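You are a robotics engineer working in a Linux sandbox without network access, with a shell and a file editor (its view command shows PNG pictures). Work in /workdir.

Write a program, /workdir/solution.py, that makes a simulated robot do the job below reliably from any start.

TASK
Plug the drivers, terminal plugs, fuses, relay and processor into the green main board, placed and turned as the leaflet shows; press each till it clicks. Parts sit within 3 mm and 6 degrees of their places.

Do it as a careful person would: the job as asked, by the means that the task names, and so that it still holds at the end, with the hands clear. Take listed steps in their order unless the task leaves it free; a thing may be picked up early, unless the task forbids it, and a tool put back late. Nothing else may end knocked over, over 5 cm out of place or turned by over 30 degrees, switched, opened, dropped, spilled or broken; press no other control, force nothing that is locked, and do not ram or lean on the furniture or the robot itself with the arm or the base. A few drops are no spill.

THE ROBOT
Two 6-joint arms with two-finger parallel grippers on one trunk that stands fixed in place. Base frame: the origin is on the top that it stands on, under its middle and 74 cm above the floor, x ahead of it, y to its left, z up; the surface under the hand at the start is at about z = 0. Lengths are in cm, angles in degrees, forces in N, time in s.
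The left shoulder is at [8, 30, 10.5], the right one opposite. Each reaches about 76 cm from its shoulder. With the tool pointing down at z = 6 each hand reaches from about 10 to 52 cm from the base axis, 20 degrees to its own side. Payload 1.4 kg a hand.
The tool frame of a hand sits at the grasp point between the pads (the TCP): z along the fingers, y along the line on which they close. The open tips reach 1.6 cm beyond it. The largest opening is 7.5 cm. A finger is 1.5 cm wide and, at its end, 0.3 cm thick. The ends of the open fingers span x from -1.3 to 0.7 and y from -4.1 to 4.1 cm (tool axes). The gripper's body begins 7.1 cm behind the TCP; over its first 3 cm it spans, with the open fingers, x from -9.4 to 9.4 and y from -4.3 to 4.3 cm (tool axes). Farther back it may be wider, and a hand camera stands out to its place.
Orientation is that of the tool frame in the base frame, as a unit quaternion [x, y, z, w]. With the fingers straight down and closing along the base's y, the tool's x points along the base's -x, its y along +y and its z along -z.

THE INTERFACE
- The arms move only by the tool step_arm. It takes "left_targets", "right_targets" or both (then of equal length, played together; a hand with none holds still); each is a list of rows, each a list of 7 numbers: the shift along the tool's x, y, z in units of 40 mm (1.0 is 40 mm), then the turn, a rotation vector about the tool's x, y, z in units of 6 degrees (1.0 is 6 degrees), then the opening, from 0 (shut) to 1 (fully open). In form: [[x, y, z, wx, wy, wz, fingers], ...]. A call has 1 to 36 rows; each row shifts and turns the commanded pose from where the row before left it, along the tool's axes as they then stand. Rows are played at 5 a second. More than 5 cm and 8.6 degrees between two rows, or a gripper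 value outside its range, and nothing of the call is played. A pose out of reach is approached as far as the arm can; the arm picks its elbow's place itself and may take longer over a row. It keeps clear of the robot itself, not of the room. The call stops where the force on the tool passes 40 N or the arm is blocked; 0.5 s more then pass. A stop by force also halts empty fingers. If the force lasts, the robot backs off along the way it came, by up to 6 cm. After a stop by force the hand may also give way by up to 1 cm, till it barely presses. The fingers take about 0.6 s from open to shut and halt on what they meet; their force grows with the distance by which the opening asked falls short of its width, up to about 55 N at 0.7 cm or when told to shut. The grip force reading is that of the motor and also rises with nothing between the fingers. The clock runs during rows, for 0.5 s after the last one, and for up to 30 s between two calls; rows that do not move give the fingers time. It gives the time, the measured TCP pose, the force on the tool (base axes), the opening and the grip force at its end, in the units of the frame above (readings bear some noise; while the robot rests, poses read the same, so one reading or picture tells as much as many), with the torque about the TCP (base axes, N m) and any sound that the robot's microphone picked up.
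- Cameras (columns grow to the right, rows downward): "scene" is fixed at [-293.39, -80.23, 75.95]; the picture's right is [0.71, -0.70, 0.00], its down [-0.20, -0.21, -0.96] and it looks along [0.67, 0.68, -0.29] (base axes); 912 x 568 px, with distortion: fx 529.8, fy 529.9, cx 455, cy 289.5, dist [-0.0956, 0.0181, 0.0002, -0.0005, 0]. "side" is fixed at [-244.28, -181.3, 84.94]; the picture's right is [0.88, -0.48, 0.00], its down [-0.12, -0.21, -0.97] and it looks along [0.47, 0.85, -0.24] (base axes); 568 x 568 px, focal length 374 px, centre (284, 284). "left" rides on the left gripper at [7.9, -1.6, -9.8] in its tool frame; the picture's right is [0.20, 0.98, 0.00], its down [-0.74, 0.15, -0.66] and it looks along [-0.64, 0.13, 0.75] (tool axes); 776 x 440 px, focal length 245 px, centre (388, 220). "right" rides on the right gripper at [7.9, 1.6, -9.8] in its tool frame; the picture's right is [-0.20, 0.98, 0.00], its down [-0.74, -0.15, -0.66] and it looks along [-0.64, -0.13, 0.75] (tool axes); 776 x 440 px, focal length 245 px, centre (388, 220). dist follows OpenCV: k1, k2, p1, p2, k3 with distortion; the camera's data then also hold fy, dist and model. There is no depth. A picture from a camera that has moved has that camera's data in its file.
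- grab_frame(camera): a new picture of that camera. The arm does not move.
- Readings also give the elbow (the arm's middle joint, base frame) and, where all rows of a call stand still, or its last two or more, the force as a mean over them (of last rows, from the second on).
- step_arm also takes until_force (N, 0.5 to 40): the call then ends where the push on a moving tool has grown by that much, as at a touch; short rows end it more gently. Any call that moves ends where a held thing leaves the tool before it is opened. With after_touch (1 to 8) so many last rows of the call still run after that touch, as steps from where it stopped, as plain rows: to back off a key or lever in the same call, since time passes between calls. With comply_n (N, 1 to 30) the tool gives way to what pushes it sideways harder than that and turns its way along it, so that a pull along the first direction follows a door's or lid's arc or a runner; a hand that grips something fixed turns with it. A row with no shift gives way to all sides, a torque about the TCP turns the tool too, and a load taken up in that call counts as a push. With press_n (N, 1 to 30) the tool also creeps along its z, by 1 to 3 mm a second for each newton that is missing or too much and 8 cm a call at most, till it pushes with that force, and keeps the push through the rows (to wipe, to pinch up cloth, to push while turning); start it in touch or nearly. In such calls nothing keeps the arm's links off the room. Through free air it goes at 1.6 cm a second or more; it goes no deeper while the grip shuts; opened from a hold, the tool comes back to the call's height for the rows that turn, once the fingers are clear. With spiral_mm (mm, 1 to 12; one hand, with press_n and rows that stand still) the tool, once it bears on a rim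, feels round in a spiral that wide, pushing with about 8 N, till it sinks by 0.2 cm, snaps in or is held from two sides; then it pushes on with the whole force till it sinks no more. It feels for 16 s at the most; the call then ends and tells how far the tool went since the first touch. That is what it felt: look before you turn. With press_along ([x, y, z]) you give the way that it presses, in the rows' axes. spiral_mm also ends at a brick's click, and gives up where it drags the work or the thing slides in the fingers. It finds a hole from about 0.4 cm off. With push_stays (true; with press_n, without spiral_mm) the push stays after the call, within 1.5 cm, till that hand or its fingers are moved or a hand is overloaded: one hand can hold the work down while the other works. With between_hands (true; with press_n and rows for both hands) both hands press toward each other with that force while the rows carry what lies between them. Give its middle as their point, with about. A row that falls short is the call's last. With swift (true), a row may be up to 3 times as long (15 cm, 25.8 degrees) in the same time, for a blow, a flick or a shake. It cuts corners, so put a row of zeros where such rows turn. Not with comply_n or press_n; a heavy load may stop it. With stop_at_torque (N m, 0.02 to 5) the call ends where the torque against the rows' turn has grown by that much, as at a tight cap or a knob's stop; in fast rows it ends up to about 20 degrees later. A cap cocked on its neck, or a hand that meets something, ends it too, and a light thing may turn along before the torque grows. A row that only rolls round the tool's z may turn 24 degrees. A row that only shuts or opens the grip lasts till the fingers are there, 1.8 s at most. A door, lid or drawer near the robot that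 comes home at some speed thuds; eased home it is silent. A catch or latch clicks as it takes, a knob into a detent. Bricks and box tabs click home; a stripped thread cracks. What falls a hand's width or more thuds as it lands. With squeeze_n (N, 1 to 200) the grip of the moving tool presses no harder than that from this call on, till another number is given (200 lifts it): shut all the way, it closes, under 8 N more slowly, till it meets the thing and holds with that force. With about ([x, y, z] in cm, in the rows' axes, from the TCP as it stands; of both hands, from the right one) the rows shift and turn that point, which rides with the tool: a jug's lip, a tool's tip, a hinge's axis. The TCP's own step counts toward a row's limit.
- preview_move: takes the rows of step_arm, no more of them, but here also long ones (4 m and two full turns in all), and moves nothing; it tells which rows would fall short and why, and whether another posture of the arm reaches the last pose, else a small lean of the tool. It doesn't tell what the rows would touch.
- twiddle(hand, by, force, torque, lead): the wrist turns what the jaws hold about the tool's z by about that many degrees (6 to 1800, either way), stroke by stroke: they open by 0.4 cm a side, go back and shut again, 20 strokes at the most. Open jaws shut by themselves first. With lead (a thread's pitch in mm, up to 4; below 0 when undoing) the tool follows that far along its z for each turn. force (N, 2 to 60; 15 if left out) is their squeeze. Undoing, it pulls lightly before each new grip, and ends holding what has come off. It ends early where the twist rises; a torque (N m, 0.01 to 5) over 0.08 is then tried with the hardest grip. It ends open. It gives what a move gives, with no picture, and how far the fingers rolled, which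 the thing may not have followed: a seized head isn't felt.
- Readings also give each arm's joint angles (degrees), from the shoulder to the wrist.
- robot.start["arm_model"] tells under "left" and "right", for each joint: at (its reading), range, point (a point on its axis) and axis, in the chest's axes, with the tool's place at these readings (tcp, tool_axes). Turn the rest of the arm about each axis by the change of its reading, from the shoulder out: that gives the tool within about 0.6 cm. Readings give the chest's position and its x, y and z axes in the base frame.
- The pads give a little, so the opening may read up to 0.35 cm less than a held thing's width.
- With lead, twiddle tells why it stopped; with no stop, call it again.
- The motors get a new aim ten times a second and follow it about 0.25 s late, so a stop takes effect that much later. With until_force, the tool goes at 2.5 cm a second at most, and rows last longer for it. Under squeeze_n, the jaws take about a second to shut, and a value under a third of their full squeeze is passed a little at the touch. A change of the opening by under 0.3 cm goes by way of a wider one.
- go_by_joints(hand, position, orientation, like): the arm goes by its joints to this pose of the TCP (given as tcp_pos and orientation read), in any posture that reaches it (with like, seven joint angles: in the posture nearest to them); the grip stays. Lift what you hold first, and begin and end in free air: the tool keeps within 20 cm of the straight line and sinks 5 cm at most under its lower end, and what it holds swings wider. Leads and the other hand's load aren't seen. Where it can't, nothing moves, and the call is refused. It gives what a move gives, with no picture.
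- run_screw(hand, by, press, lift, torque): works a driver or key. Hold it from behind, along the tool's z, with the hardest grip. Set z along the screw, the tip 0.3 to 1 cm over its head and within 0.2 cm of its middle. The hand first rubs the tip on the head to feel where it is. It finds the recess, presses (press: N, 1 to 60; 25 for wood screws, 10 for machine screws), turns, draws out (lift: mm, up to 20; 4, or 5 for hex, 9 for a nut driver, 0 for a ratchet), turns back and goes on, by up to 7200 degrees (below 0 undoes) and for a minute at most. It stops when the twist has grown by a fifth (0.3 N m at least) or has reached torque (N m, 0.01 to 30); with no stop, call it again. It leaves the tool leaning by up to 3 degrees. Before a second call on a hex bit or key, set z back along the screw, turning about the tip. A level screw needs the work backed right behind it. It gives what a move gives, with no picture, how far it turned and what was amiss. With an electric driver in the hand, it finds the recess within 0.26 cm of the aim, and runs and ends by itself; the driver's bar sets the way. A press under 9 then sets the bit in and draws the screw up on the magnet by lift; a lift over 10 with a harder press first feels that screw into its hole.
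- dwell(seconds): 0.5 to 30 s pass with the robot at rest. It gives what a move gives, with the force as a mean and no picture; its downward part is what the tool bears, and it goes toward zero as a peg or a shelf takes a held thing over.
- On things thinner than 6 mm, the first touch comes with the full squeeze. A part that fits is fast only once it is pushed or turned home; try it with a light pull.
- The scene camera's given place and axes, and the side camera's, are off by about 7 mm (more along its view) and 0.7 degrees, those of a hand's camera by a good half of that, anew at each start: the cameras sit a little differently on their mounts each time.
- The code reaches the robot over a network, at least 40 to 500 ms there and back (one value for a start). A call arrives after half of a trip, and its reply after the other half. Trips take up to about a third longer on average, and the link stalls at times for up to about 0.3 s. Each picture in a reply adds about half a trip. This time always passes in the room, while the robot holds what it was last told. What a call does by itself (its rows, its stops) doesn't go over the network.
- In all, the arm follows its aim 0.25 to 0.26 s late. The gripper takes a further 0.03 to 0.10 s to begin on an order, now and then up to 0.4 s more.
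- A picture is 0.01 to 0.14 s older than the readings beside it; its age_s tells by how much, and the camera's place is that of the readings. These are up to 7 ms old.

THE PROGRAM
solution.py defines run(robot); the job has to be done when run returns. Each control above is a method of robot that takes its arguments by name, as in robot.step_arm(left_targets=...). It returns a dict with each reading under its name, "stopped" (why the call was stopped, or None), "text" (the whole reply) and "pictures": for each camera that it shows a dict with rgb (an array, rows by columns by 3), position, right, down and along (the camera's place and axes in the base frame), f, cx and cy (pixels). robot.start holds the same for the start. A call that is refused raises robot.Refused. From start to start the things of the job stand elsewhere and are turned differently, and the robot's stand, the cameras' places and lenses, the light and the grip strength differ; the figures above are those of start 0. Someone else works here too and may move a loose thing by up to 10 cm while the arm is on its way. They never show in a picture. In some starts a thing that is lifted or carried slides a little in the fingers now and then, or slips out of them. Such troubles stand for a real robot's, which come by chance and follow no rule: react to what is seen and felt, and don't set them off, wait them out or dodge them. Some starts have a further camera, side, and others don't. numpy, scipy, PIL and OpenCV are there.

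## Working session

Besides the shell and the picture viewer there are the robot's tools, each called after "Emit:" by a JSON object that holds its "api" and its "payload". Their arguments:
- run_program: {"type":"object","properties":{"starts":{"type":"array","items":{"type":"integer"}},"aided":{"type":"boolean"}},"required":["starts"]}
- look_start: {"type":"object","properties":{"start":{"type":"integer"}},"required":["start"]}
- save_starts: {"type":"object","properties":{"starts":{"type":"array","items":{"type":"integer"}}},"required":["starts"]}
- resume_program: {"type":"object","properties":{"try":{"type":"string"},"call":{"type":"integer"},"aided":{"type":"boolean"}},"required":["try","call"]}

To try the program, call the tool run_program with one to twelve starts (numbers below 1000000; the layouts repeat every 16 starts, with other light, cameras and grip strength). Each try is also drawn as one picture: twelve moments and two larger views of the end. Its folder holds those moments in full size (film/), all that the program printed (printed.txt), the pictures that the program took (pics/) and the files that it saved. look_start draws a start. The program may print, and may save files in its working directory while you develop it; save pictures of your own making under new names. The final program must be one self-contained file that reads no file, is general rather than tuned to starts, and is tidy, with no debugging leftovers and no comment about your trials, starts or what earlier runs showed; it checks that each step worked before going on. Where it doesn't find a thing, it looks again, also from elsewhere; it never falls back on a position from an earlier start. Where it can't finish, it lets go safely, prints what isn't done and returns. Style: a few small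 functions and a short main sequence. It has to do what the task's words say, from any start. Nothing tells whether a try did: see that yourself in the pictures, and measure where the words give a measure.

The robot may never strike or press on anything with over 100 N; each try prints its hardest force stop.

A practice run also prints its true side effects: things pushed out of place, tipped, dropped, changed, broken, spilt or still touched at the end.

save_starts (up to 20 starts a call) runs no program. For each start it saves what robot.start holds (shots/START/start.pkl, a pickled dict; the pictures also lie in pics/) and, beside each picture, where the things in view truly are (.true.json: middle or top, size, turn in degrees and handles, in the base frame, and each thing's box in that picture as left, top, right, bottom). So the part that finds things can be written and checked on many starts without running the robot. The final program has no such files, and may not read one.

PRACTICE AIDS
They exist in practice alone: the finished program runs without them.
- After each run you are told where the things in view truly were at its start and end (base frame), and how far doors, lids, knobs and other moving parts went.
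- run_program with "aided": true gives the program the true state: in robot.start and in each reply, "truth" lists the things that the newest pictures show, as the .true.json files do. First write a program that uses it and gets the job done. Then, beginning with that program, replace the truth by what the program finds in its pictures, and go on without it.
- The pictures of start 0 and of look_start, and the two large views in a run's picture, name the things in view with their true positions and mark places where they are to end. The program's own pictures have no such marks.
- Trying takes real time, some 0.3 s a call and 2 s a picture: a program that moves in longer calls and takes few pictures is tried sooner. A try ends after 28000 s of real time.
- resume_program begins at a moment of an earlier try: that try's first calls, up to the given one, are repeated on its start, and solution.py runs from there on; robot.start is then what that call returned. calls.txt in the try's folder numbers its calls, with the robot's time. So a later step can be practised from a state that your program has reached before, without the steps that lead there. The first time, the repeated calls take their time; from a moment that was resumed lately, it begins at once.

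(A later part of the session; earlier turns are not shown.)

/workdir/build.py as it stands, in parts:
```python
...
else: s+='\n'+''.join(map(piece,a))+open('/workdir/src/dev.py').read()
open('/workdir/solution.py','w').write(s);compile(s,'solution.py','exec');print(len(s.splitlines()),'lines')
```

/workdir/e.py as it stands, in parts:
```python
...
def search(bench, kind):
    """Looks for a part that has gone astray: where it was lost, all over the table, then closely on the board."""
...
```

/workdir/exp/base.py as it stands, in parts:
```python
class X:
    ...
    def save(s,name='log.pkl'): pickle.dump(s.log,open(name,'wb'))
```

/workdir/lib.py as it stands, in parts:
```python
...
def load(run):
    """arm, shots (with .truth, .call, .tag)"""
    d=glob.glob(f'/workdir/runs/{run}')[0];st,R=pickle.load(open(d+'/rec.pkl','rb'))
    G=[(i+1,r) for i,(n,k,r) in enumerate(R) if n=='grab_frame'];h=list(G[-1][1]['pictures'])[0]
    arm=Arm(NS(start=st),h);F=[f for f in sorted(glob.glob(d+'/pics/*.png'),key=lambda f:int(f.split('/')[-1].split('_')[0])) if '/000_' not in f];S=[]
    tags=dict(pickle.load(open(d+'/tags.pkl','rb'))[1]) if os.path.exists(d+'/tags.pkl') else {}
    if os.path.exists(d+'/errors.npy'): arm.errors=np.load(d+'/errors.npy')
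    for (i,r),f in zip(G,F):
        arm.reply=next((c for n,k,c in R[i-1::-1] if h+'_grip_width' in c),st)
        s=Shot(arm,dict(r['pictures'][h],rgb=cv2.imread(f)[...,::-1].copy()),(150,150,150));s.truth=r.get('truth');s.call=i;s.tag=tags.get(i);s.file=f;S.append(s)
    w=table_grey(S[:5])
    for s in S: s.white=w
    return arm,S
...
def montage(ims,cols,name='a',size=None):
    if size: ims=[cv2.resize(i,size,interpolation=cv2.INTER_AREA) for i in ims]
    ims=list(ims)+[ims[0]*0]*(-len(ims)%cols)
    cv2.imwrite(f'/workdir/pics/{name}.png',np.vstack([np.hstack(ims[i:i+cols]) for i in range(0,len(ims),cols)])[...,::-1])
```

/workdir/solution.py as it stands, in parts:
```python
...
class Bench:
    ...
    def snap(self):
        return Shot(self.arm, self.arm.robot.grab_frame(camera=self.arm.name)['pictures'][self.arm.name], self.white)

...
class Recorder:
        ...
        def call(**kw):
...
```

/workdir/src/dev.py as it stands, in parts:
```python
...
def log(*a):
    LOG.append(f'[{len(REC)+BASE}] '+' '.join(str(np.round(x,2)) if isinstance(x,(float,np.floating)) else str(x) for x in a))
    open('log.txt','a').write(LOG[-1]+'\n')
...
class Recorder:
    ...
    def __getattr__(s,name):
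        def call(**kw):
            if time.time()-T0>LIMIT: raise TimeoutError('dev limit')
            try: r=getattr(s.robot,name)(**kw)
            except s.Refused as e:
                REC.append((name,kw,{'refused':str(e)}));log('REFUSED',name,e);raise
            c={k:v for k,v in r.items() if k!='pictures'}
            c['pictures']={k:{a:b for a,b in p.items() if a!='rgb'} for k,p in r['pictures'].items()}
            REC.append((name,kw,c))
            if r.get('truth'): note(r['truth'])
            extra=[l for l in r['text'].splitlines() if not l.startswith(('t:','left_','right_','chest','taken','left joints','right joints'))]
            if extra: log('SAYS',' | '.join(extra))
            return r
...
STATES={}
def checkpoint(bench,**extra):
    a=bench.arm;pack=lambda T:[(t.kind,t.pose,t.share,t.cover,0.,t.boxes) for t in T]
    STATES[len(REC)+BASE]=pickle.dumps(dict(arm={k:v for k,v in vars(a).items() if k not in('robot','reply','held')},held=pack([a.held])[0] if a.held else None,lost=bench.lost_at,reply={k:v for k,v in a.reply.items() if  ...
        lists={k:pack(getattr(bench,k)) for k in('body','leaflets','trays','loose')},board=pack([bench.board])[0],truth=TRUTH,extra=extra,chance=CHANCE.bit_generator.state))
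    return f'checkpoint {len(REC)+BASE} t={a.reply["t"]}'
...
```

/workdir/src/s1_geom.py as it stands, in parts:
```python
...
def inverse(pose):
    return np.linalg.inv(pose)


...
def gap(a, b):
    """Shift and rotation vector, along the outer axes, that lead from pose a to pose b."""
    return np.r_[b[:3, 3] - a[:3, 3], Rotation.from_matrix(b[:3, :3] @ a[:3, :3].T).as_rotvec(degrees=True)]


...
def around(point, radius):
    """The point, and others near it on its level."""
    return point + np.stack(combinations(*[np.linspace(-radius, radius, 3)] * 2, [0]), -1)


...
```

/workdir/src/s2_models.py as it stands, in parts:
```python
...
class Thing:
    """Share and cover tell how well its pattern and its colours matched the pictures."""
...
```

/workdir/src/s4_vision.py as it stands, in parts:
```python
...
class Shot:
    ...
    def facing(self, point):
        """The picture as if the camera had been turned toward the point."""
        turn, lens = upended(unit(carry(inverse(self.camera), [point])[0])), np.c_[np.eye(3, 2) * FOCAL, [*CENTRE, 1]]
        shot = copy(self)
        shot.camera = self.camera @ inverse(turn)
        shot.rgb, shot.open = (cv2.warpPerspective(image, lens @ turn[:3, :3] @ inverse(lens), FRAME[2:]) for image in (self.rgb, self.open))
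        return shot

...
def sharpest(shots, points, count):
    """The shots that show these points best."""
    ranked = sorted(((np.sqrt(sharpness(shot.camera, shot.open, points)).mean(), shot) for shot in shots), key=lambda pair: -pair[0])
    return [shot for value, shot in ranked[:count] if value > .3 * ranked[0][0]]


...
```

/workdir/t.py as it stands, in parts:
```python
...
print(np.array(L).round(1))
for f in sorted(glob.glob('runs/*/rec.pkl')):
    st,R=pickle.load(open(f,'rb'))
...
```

Emit:
{"api": "run_program", "payload": {"starts": [10,14,15,11], "aided": true}}

```text
start 10: the program ran to its end; ended at 1295 s after 421 calls; force stops 0; side effects: none; picture: runs/017_start10/film.png
truly, at the start (base frame, cm): green main board middle [32.6, 28.3, 1.4], turned -52.0 degrees; motor driver middle [48.9, 15.3, 1.2], turned 156.0 degrees; motor driver middle [71.9, 27.8, 1.2], turned 118.0 degrees; motor driver middle [54.7, 56.0, 1.2], turned 90.0 degrees; motor driver middle [53.1, 40.2, 2.2], turned -75.0 degrees; motor driver middle [50.6, 30.3, 1.1], turned -19.0 degrees; motor driver middle [49.1, 52.6, 1.2], turned 118.0 degrees; terminal plug middle [15.9, 9.7, 2.3], turned -32.0 degrees; terminal plug middle [30.1, 9.1, 1.3], turned -146.0 degrees; terminal plug middle [55.1, 13.4, 1.3], turned 128.0 degrees; terminal plug middle [11.7, -3.1, 1.3], turned -70.0 degrees; terminal plug middle [41.4, -1.6, 1.3], turned 1.0 degrees; terminal plug middle [47.2, 9.0, 1.3], turned 108.0 degrees; plug-in fuse middle [75.5, 30.2, 0.4], turned 16.0 degrees; plug-in fuse middle [63.4, 30.9, 1.4], turned 89.0 degrees; power relay middle [26.3, -4.1, 2.6], turned -1.0 degrees
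truly, at the end (base frame, cm): green main board middle [32.6, 28.3, 1.4], turned -52.0 degrees; motor driver middle [48.9, 15.3, 1.2], turned 156.0 degrees; motor driver middle [66.8, 28.8, 1.2], turned -45.0 degrees; motor driver middle [54.7, 56.0, 1.2], turned 90.0 degrees; motor driver middle [51.8, 40.7, 2.2], turned -77.0 degrees; motor driver middle [50.2, 30.2, 1.1], turned -11.0 degrees; motor driver middle [49.1, 52.6, 1.2], turned 118.0 degrees; terminal plug middle [30.1, 9.1, 1.3], turned -146.0 degrees; terminal plug middle [55.1, 13.4, 1.3], turned 128.0 degrees; terminal plug middle [11.7, -3.1, 1.3], turned -70.0 degrees; terminal plug middle [41.4, -1.6, 1.3], turned 1.0 degrees; terminal plug middle [47.2, 9.0, 1.3], turned 108.0 degrees; plug-in fuse middle [76.6, 30.7, 0.4], turned 8.0 degrees; plug-in fuse middle [61.5, 31.0, 1.4], turned 88.0 degrees; power relay middle [29.4, 24.7, 3.6], turned -52.0 degrees; processor module middle [34.5, 18.2, 3.7], turned 128.0 degrees
^^^^^
TimeoutError: dev limit

real 1503 s, cpu 450 s

start 14: the program ran to its end; ended at 992 s after 391 calls; force stops 1, the hardest at 40 N; side effects: controller board a tipped; picture: runs/017_start14/film.png
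truly, at the start (base frame, cm): green main board middle [36.8, -27.5, 1.4], turned 145.0 degrees; motor driver middle [19.3, -36.7, 1.2], turned 87.0 degrees; terminal plug middle [70.9, -44.6, 1.3], turned -13.0 degrees; terminal plug middle [68.5, -50.0, 1.3], turned -10.0 degrees; terminal plug middle [59.8, -56.4, 1.3], turned -71.0 degrees; terminal plug middle [62.6, -33.2, 1.3], turned -44.0 degrees; plug-in fuse middle [35.5, -3.1, 0.4], turned 39.0 degrees; power relay middle [59.8, -36.6, 2.6], turned 37.0 degrees; processor module middle [32.1, -49.6, 1.0], turned -95.0 degrees; drive unit parts board middle [53.5, -47.6, 1.0], turned -45.0 degrees; drive unit parts board middle [17.5, -11.5, 1.0], turned -45.0 degrees; drive unit leaflet middle [58.8, -7.0, 13.3], turned -45.0 degrees
truly, at the end (base frame, cm): green main board middle [36.8, -27.5, 1.4], turned 145.0 degrees; motor driver middle [7.7, -15.5, 1.2], turned 123.0 degrees; motor driver middle [1.2, -12.9, 1.2], turned 61.0 degrees; motor driver middle [18.7, 4.4, 1.2], turned -5.0 degrees; motor driver middle [36.4, -5.5, 1.5], turned -44.0 degrees; motor driver middle [11.3, -2.2, 1.1], turned 152.0 degrees; terminal plug middle [70.9, -44.6, 1.3], turned -13.0 degrees; terminal plug middle [68.5, -50.0, 1.3], turned -10.0 degrees; terminal plug middle [59.8, -56.4, 1.3], turned -71.0 degrees; terminal plug middle [43.2, -51.3, 2.3], turned -45.0 degrees; terminal plug middle [63.7, -50.6, 1.3], turned -58.0 degrees; terminal plug middle [62.6, -33.2, 1.3], turned -44.0 degrees; plug-in fuse middle [35.5, -3.1, 0.4], turned 39.0 degrees; power relay middle [61.9, -41.4, 2.4], turned 35.0 degrees; processor module middle [32.1, -49.6, 1.0], turned -95.0 degrees; drive unit parts board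 middle [42.4, 16.4, 11.3], turned -130.0 degrees
truly, parts that move: brown mailer left inner wall turns from 90 (shut) to 0 (open) degrees: 0 at the start, 0 to 0 on the way, 0 at the end; brown mailer left lid wing turns from 90 (shut) to 0 (open) degrees: 0 at the start, 0 to 0 on the way, 0 at the end
^^^^^
TimeoutError: dev limit

real 1501 s, cpu 336 s

start 15: the program ran to its end; ended at 1259 s after 530 calls; force stops 0; side effects: controller fuse high is still touched; picture: runs/017_start15/film.png
truly, at the start (base frame, cm): green main board middle [31.3, 30.6, 1.4], turned 121.0 degrees; motor driver middle [51.3, 17.8, 1.2], turned 58.0 degrees; motor driver middle [64.7, 46.2, 1.1], turned 57.0 degrees; motor driver middle [46.5, 42.0, 2.2], turned 19.0 degrees; motor driver middle [59.0, 13.4, 1.2], turned 34.0 degrees; motor driver middle [62.3, 35.9, 2.1], turned 10.0 degrees; motor driver middle [57.7, 54.3, 1.2], turned 136.0 degrees; terminal plug middle [48.6, 12.4, 1.3], turned -18.0 degrees; terminal plug middle [29.7, -1.2, 2.3], turned -156.0 degrees; terminal plug middle [13.0, 17.4, 1.3], turned -9.0 degrees; terminal plug middle [42.4, 3.9, 1.3], turned -155.0 degrees; plug-in fuse middle [52.6, 12.3, 0.4], turned -163.0 degrees; plug-in fuse middle [73.5, 31.7, 0.4], turned 25.0 degrees; power relay middle [34.8, -11.5, 1.4], turned 58.0 degrees; processor module middle [21.9, 15.1, 2.1], turned -76.0 degrees; drive unit parts board middle [58.4, 39.4, 1.0], turned -137.0 degrees
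truly, at the end (base frame, cm): green main board middle [31.3, 30.6, 1.4], turned 121.0 degrees; motor driver middle [64.7, 46.2, 1.1], turned 57.0 degrees; motor driver middle [46.5, 42.0, 2.2], turned 19.0 degrees; motor driver middle [59.0, 13.4, 1.2], turned 34.0 degrees; motor driver middle [62.3, 35.9, 2.1], turned 10.0 degrees; motor driver middle [57.7, 54.3, 1.2], turned 136.0 degrees; terminal plug middle [48.6, 12.4, 1.3], turned -18.0 degrees; terminal plug middle [29.6, -1.1, 2.3], turned -156.0 degrees; terminal plug middle [13.0, 17.4, 1.3], turned -9.0 degrees; terminal plug middle [42.4, 3.9, 1.3], turned -155.0 degrees; terminal plug middle [9.9, 1.3, 1.3], turned -61.0 degrees; plug-in fuse middle [40.3, 48.0, 0.4], turned -45.0 degrees; plug-in fuse middle [48.3, 31.9, 4.1], turned 135.0 degrees; power relay middle [35.0, 33.8, 3.6], turned 121.0 degrees; processor module middle [30.9, 40.6, 3.1], turned 121.0 degrees; drive unit parts board middle [58.4, 39.4, 1.0], turned -137.0 degrees
^^^^^
TimeoutError: dev limit

real 1500 s, cpu 314 s

start 11: the program ran to its end; ended at 1228 s after 452 calls; force stops 1, the hardest at 55 N; side effects: controller processor is still touched; picture: runs/017_start11/film.png
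truly, at the start (base frame, cm): green main board middle [25.5, -39.1, 1.4], turned 64.0 degrees; motor driver middle [16.5, -27.9, 1.2], turned -67.0 degrees; motor driver middle [30.7, -4.2, 1.2], turned -165.0 degrees; motor driver middle [33.6, -13.8, 1.2], turned 97.0 degrees; motor driver middle [10.4, 0.8, 1.2], turned 120.0 degrees; terminal plug middle [51.8, -22.7, 1.3], turned -12.0 degrees; terminal plug middle [62.5, -47.5, 2.3], turned 62.0 degrees; terminal plug middle [58.7, -60.3, 0.7], turned 38.0 degrees; terminal plug middle [47.7, -58.9, 2.3], turned 170.0 degrees; terminal plug middle [47.9, -17.7, 1.3], turned 17.0 degrees; terminal plug middle [45.0, -23.9, 1.3], turned 8.0 degrees; plug-in fuse middle [36.3, -2.9, 0.4], turned -25.0 degrees; power relay middle [60.3, -32.2, 1.4], turned 151.0 degrees; processor module middle [65.1, -54.5, 1.0], turned 41.0 degrees; drive unit parts board middle [53.3, -48.1, 1.0], turned -39.0 degrees; drive unit parts board middle [17.5, -11.5, 1.0], turned -45.0 degrees
truly, at the end (base frame, cm): green main board middle [25.5, -39.1, 1.4], turned 64.0 degrees; motor driver middle [16.5, -27.9, 1.2], turned -67.0 degrees; motor driver middle [30.7, -4.2, 1.2], turned -165.0 degrees; motor driver middle [33.6, -13.8, 1.2], turned 97.0 degrees; motor driver middle [10.4, 0.8, 1.2], turned 120.0 degrees; terminal plug middle [51.8, -22.7, 1.3], turned -12.0 degrees; terminal plug middle [62.5, -47.5, 2.3], turned 62.0 degrees; terminal plug middle [58.7, -60.3, 0.7], turned 38.0 degrees; terminal plug middle [47.7, -58.9, 2.3], turned 170.0 degrees; terminal plug middle [47.9, -17.7, 1.3], turned 17.0 degrees; terminal plug middle [45.0, -23.9, 1.3], turned 8.0 degrees; plug-in fuse middle [47.5, -31.9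, 0.4], turned -166.0 degrees; plug-in fuse middle [36.3, -2.9, 0.4], turned -25.0 degrees; power relay middle [30.1, -40.5, 3.7], turned 63.0 degrees; processor module middle [63.7, -52.2, 1.0], turned 33.0 degrees; drive unit parts board middle [53.3, -48.1, 1.0], turned -39.0 degrees
^^^^^
TimeoutError: dev limit

real 1501 s, cpu 399 s
```

```bash
cd /workdir && cat > lg.py <<'EOF'
#!/usr/bin/env python3
"""lg.py RUN [from [to]] [+regex | -regex]: compact log"""
import sys,re
a=sys.argv[2:];N=[int(x) for x in a if x.isdigit()]+[0,10**9][sum(x.isdigit() for x in a):];inc=[x[1:] for x in a if x[0]=='+'];exc=[x[1:] for x in a if x[0]=='-']
last=None
L=open(f'/workdir/runs/{sys.argv[1].replace("_","_start") if "start" not in sys.argv[1] else sys.argv[1]}/log.txt').read().splitlines()
for i,l in enumerate(L):
    m=re.match(r'\[(\d+)\] (.*)',l)
    if not m: 
        if N[0]<=n<=N[1] and 'Error' in l: print(l)
        continue
    n,t=int(m[1]),m[2]
    if not N[0]<=n<=N[1] or (inc and not any(re.search(x,t) for x in inc)) or any(re.search(x,t) for x in exc): continue
    t=re.sub(r'np.float\d+\(([^)]*)\)',r'\1',t);t=re.sub(r'(\.\d\d)\d+',r'\1',t);t=re.sub(r'(\d\d)\.\d*',r'\1',t);t=re.sub(r'\b0\.(\d)',r'.\1',t);t=re.sub(r'\.(?=[ \]])','',t);t=re.sub(r' +',' ',t).replace('[ ','[').replace(' ]',']').replace('-0 ','0 ').replace('checkpoint','CP')
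    print(('' if n==last else f'{n} ')+t[:170]);last=n
EOF
chmod +x lg.py; ./lg.py 017_14 0 150 -^calib -^stock.*True | head -90
```

```text
27 leaflet .34 [60 -4.5 0 0 0 -44]
37 leaflet .36 [59 -6 0 0 0 -46]
CP 37 t=98 ('yellow fuse', -10, -4.8)
grip 1.02 .2 [0 0 0 0 .6 0 1.1] tilt .06 [57 -3 127 56 90 -36]
41 grip 1.02 .2 [2 0 0 0 .6 0 1.1] tilt .12 [57 -3 127 56 90 -36]
43 last look [0 -.04 0 .21 1.02 1.01] yellow fuse at [19 -13 2.74] r 21 up [-.01 -.02 1] yaw -89 sh .85 cv .57 | d [-.13 -.12 .04] tilt 1/0 dyaw 1
45 at grip [.02 -.1 .04 -.36 .18 .24]
48 hold [.06 -.04 .02 -.07 -.25 -.04] moved .07 share .88 width .79
CP 48 t=152 ('yellow fuse', -10, -4.8)
seat [1.13 312] True
50 hold [0 .03 -.01 .09 -1.54 .03] moved .04 share .67 width .81
sight [-.14 -.04 3.26 .39 .24 .61] .5 d [-.07 .1 .2] tilt 0/1 dyaw 1
54 hold [.01 .04 .01 .09 -1.18 .05] moved .05 share .7 width .81
sight [-.04 .09 2.51 -.81 .72 -.13] .5 d [-.14 .13 .15] tilt 1/1 dyaw -0
56 press 1.2 21
57 press 2.4 25
58 hold [0 .04 0 .08 -1.31 .04] moved .05 share .68 width .81
sight [-.02 .19 2.46 -2.02 2.53 .07] .51 d [-.07 .07 .2] tilt 3/3 dyaw 0
61 hold [-.01 .03 -.01 .08 -1.7 .04] moved .04 share .62 width .81
sight [.08 .34 3.18 .56 .75 .63] .43 d [-.07 .12 .12] tilt 1/1 dyaw 1
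65 hold [.02 .04 .01 .09 -1.25 .04] moved .06 share .71 width .8
sight [.13 .4 2.51 -.16 .3 .38] .47 d [-.14 -.01 .15] tilt 0/1 dyaw 0
69 hold [.02 .04 .01 .09 -1.12 .04] moved .06 share .74 width .8
sight [.15 .4 2.52 .34 -.02 .14] .46 d [-.14 0 .16] tilt 0/1 dyaw 0
73 hold [.02 .04 .01 .08 -1.04 .04] moved .06 share .74 width .8
sight [.15 .4 2.52 .28 .12 .1] .47 d [-.15 .01 .16] tilt 0/1 dyaw 0
75 press 1.2 22
76 press 2.4 26
77 hold [.02 .04 .02 .09 -.94 .04] moved .06 share .7 width .8
sight [.15 .36 2.5 -.59 1.74 .1] .48 d [-.18 .04 .14] tilt 2/1 dyaw 0
80 hold [0 .04 0 .09 -1.58 .04] moved .05 share .62 width .8
82 SETBACK the main board has moved
CP 82 t=222 ('yellow fuse', -10, -4.8)
83 seat [.89 312] True
85 hold [.01 .06 .01 .12 -1.44 .07] moved .07 share .68 width .8
sight [.61 -.47 2.83 .84 -.91 1.93] .45 d [-.1 .08 .07] tilt 1/1 dyaw -0
89 hold [.01 .04 .01 .09 -1.28 .05] moved .06 share .75 width .8
sight [.69 -.41 2.25 -1.1 -1.19 .9] .39 d [-.02 .13 -.01] tilt 2/3 dyaw -0
93 hold [.01 .04 .01 .1 -1.2 .05] moved .06 share .74 width .8
sight [.67 -.38 2.19 -1.03 -1.36 .98] .39 d [-.01 .09 -.07] tilt 2/3 dyaw -0
97 hold [.01 .04 .01 .09 -1.17 .05] moved .06 share .76 width .8
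sight [.66 -.36 2.15 -1.15 -1.3 .88] .38 d [-.02 .06 -.11] tilt 2/2 dyaw -0
99 press 1.2 18
100 press 2.4 22
101 press 3.6 27
102 hold [0 .01 -.01 .04 -1.66 0] moved .03 share .76 width .76
sight [.66 -.38 2.26 -4.27 .17 .73] .52 d [-.09 .04 -0] tilt 4/2 dyaw -0
105 hold [.02 .05 .01 .1 -1.23 .06] moved .07 share .73 width .76
sight [.69 -.25 2.82 -.28 -.54 1.3] .39 d [-.01 .12 -.04] tilt 1/1 dyaw 0
109 hold [.01 .04 .01 .08 -1.08 .05] moved .05 share .69 width .77
sight [.3 -.13 2.2 -.9 .1 .19] .49 d [.01 .1 .14] tilt 1/1 dyaw 0
113 hold [.02 .03 .01 .08 -.97 .03] moved .05 share .68 width .77
sight [.3 -.13 2.18 -.31 -.2 .11] .49 d [.03 .11 .12] tilt 0/1 dyaw 0
117 hold [.02 .03 .01 .08 -.98 .03] moved .05 share .66 width .77
sight [.29 -.12 2.14 -.24 -.17 .29] .48 d [.03 .1 .08] tilt 0/1 dyaw 0
119 press 1.2 19
120 press 2.4 24
121 hold [.01 .02 0 .07 -1.28 .02] moved .04 share .7 width .82
sight [.28 -.13 2.19 -2.11 .92 .09] .5 d [-.01 .08 .13] tilt 2/1 dyaw 0
124 hold [.02 .04 .01 .08 -1.03 .04] moved .06 share .68 width .76
sight [.26 -.01 2.55 1.54 -.96 .69] .38 d [-.06 .11 -.01] tilt 2/2 dyaw -0
128 hold [.02 .04 .01 .09 -.98 .04] moved .06 share .69 width .77
sight [.31 .03 2.2 -.46 .39 .38] .48 d [-.09 -.01 .14] tilt 1/1 dyaw 0
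132 hold [.01 .04 .01 .09 -1.13 .04] moved .05 share .69 width .77
sight [.31 .04 2.2 -.32 -.15 .1] .49 d [-.08 -.03 .14] tilt 0/1 dyaw 0
136 hold [.02 .03 .01 .08 -1.12 .03] moved .05 share .68 width .77
sight [.3 .04 2.2 -.22 -.01 .24] .48 d [-.07 .07 .14] tilt 0/1 dyaw 0
138 press 1.2 20
139 press 2.4 23
140 press 3.6 27
141 hold [.03 .02 .02 .07 -.85 .01] moved .05 share .72 width .79
sight [.28 .02 2.18 -2.26 1.49 -.03] .5 d [-.1 .06 .12] tilt 3/0 dyaw -0
143 SETBACK the part does not click
CP 143 t=345 ('yellow fuse', -10, -4.8)
144 seat [12 312] True
146 hold [.04 .04 .03 .09 -.7 .04] moved .07 share .68 width .78
hold anew [.04 .04 .01 .09 -.87 .05] .68
sight [.26 -.02 3.1 1 .27 .16] .47 d [-.09 .13 .14] tilt 1/2 dyaw 0
150 hold [-.02 0 -.02 0 -.52 0] moved .01 share .71 width .79
sight [.37 .05 2.2 .02 -.14 .27] .48 d [-.13 .11 .14] tilt 0/2 dyaw 0
```

```bash
cd /workdir && cat > pv.py <<'EOF'
#!/usr/bin/env python3
"""pv.py cols RUN:call[z],call.. ...: montage of hand pictures (turned upright); z = zoom on the fingers"""
import sys,glob,pickle,cv2,numpy as np
ims=[]
for a in sys.argv[2:]:
    run,calls=a.split(':');d='/workdir/runs/'+run.replace('_','_start');st,R=pickle.load(open(d+'/rec.pkl','rb'));G=[i+1 for i,(n,k,r) in enumerate(R) if n=='grab_frame']
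    src=open(d+'/solution.py').read();base=int(src.split('\nBASE=')[1].split()[0]) if src.count('\nBASE=')>1 else 0
    F=[f for f in sorted(glob.glob(d+'/pics/*.png'),key=lambda f:int(f.split('/')[-1].split('_')[0])) if '/000_' not in f][-len(G):];G=G[:len(F)]
    for c in calls.split(','):
        i=np.abs(np.array(G)+base-int(c.rstrip('z'))).argmin();im=cv2.imread(F[i])
        im=cv2.resize(im[150:275,278:498] if 'z' in c else im,(388,220),interpolation=cv2.INTER_CUBIC if 'z' in c else cv2.INTER_AREA)[::-1,::-1];im=np.uint8(255*(im/255)**.7)
        cv2.putText(im,f'{run}:{G[i]+base}',(3,12),0,.45,(255,255,0),1);ims.append(im)
n=int(sys.argv[1]);ims+=[ims[0]*0]*(-len(ims)%n)
cv2.imwrite('/workdir/pics/a.png',np.vstack([np.hstack(ims[i:i+n]) for i in range(0,len(ims),n)]))
EOF
chmod +x pv.py; ./pv.py 3 017_14:50,54,58,82,97,200,260,320,380; ls runs/017_start14/pics/*.png | wc -l; grep -c grab runs/017_start14/calls.txt; ./lg.py 017_14 150 +SETB +SAYS +CP +check +rest +laid | awk '!s[$0]++' | head -50
```

```text
139
135
204 SETBACK the part does not click
CP 204 t=464 ('yellow fuse', -10, -4.8)
263 SETBACK the part does not click
CP 263 t=579 ('yellow fuse', -10, -4.8)
264 rest 321 up [-1 0 0] [47 -15] [44 39 135 -77 164 4]
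267 SAYS stops so far: 1, the hardest at 40 N | stopped in row 3 (right hand): the force on the tool passed its limit at 40 N (the readings are from after the stop); the comm
SETBACK stopped in row 3 (right hand): the force on the tool passed its limit at 40 N (the readings are from after the stop); the commanded pose is now the measured one
CP 267 t=591 ('yellow fuse', -10, -4.8)
268 SAYS stops so far: 1, the hardest at 40 N
rest 321 up [-1 0 0] [3.41 12] [67 41 131 -77 7 -8]
269 SAYS stops so far: 1, the hardest at 40 N
270 SAYS stops so far: 1, the hardest at 40 N
271 SAYS the left forearm leant on something, up to 9 N | heard: thud | stops so far: 1, the hardest at 40 N | stopped in row 23 (right hand): the held thing left the tool; t
SETBACK stopped in row 23 (right hand): the held thing left the tool; the commanded pose is now the measured one
CP 271 t=602 ('yellow fuse', -10, -4.8)
272 SAYS stops so far: 1, the hardest at 40 N
273 SAYS stops so far: 1, the hardest at 40 N
274 SAYS stops so far: 1, the hardest at 40 N
275 SAYS stops so far: 1, the hardest at 40 N
277 SAYS stops so far: 1, the hardest at 40 N
279 SAYS stops so far: 1, the hardest at 40 N
281 SAYS stops so far: 1, the hardest at 40 N
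283 SAYS stops so far: 1, the hardest at 40 N
285 SAYS stops so far: 1, the hardest at 40 N
287 SAYS stops so far: 1, the hardest at 40 N
289 SAYS stops so far: 1, the hardest at 40 N
291 SAYS stops so far: 1, the hardest at 40 N
293 SAYS stops so far: 1, the hardest at 40 N
295 SAYS stops so far: 1, the hardest at 40 N
297 SAYS stops so far: 1, the hardest at 40 N
299 SAYS stops so far: 1, the hardest at 40 N
301 SAYS stops so far: 1, the hardest at 40 N
303 SAYS stops so far: 1, the hardest at 40 N
305 SAYS stops so far: 1, the hardest at 40 N
307 SAYS stops so far: 1, the hardest at 40 N
309 SAYS stops so far: 1, the hardest at 40 N
311 SAYS stops so far: 1, the hardest at 40 N
313 SAYS stops so far: 1, the hardest at 40 N
314 SETBACK no yellow fuse is in sight
CP 314 t=734 ('yellow fuse', -10, -4.8)
315 SAYS stops so far: 1, the hardest at 40 N
317 SAYS stops so far: 1, the hardest at 40 N
319 SAYS stops so far: 1, the hardest at 40 N
321 SAYS stops so far: 1, the hardest at 40 N
323 SAYS stops so far: 1, the hardest at 40 N
325 SAYS stops so far: 1, the hardest at 40 N
327 SAYS stops so far: 1, the hardest at 40 N
329 SAYS stops so far: 1, the hardest at 40 N
331 SAYS stops so far: 1, the hardest at 40 N
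333 SAYS stops so far: 1, the hardest at 40 N
```

View /workdir/pics/a.png

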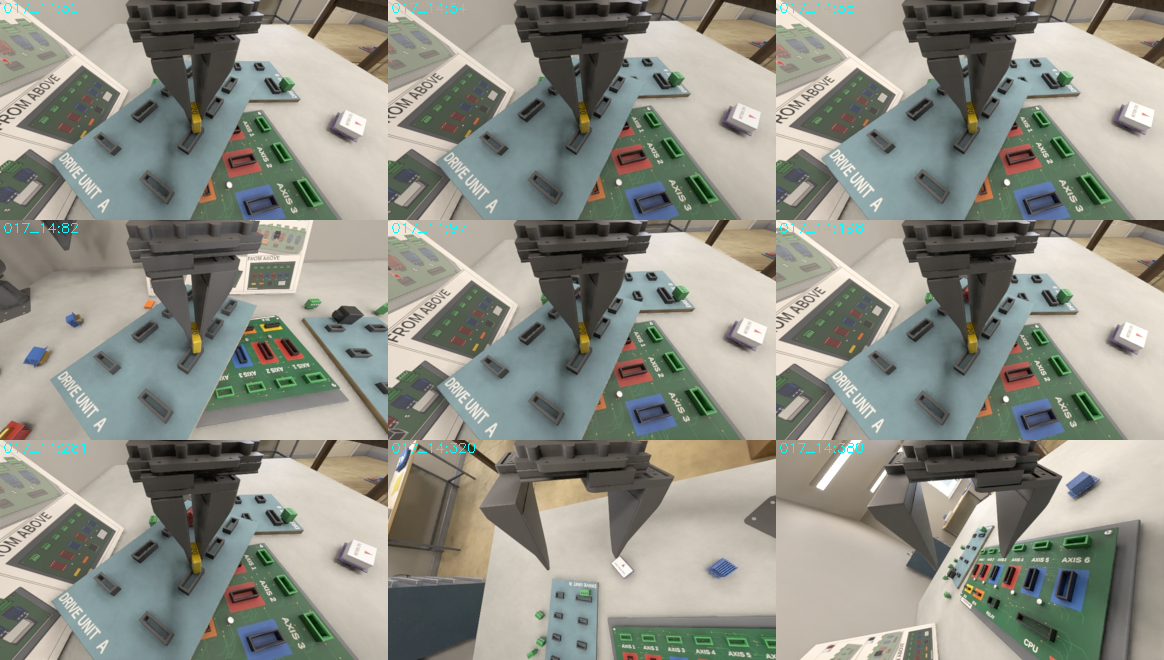

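```bash
cd /workdir && sed -i "s/'left joints','right joints'/'left joints','right joints','stops so far'/" src/dev.py && cat > t.py <<'EOF'
from lib import *
def state(run,call=None):
    S=pickle.load(open(f'runs/{run}/states.pkl','rb'));return pickle.loads(S[call or min(S)])
d=state('017_start14');np.save('runs/017_start14/errors.npy',d['arm']['errors'])
arm,S=load('017_start14');p=[Thing(*t[:2]) for t in d['lists']['loose'] if t[0]=='yellow fuse'][0];T=[Thing(*t[:2]) for t in d['lists']['trays']]
for t in T: print(t.kind,gap(np.eye(4),inverse(t.pose)@p.pose))
ims=[]
for s in sharpest([s for s in S if s.call<44],around(p.middle,1),6):
    ims.append(cv2.resize(s.facing(p.middle).rgb[165:275,333:443],(400,400),interpolation=cv2.INTER_CUBIC))
montage([np.uint8(255*(i/255)**.65) for i in ims],3)
st,R=pickle.load(open('runs/017_start14/rec.pkl','rb'))
for n,k,r in R[42:50]: print(n,r.get('right_ft_force'),r.get('right_ft_torque'),[(t['name'][-5:],t['centre'],t['yaw'],t['tilt']) for t in r.get('truth') or [] if 'fuse' in t['name'] or 'parts' in t['name']] if n=='grab_frame' else '')
EOF
python3 t.py
```

```text
tray B [-47.87  -1.33   1.18  -0.03   0.08 135.39]
tray A [  3.29  -1.06   1.18  -0.03   0.08 135.69]
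grab_frame None None [(' fuse', [19.2, -14.2, 2.7], -90.0, 0), (' fuse', [35.5, -3.1, 0.4], 39.0, 90), ('board', [17.5, -11.5, 1.0], -45.0, 0)]
step_arm [3.2, 2.2, 1.6] [-0.07, -0.01, 0.0] 
step_arm [0.5, -0.5, 0.1] [0.02, 0.01, -0.01] 
step_arm [0.8, -0.1, 1.1] [0.0, 0.05, -0.04] 
step_arm [-2.0, -1.0, -11.5] [0.24, -0.59, 0.01] 
grab_frame None None [(' fuse', [19.0, -14.4, 6.2], -90.0, 1), (' fuse', [35.5, -3.1, 0.4], 39.0, 90), ('board', [17.4, -11.7, 4.6], -45.0, 6)]
step_arm [-11.8, 0.5, -5.3] [-0.05, 0.0, 0.01] 
grab_frame None None [(' fuse', [48.6, -29.9, 6.4], 145.0, 1), (' fuse', [35.5, -3.1, 0.4], 39.0, 90), ('board', [51.8, -30.1, 4.7], -169.0, 2), ('board', [53.5, -47.6, 1.0], -45.0, 0)]
```

View /workdir/pics/a.png

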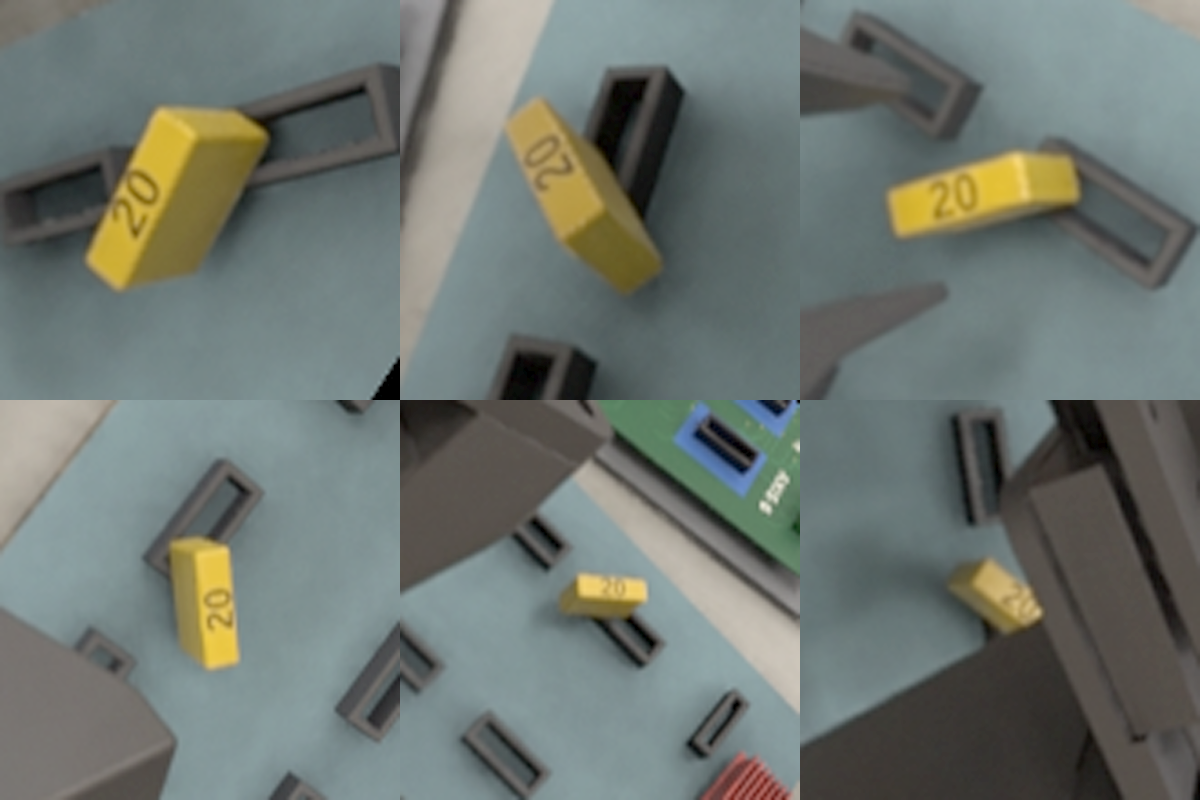

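```bash
cd /workdir && wc -l src/*.py && ls . exp runs
```

```text
   59 src/dev.py
   56 src/kin0.py
  103 src/s1_geom.py
  136 src/s2_models.py
  176 src/s3_arm.py
  333 src/s4_vision.py
  227 src/s5_plan.py
  170 src/s6_scene.py
  303 src/s7_job.py
   95 src/vis0.py
 1658 total
.:
ba.py
bm.py
build.py
cal.py
calib.py
crop.py
d4
d5
e.py
exp
fake.py
k0.py
km.py
lay.py
lg.py
lib.py
pics
pm.py
pv.py
runs
shots
show.py
solution.py
src
start0
t.py
t2.py
t3.py
t4.py
t5.pkl
t5.py
t6.py
t7.py
t8.out
t8.py
t9.py

exp:
base.py
cap.py
collect.py
ins1.py
lim.py
order.py
p1.py
p2.py
p3.py
p4.py
p5.py
survey.py

runs:
002_start1
003_start0
004_start0
005_start15
006_start0
007_start0
008_start1
008_start4
008_start6
009_start0
010_start0
010_start12
010_start13
010_start4
010_start6
010_start7
011_start1
011_start10
011_start11
011_start14
011_start15
011_start2
011_start3
011_start5
011_start8
011_start9
012_start2
012_start3
012_start9
013_start2
014_start2
015_start2
016_start2
017_start10
017_start11
017_start14
017_start15
```

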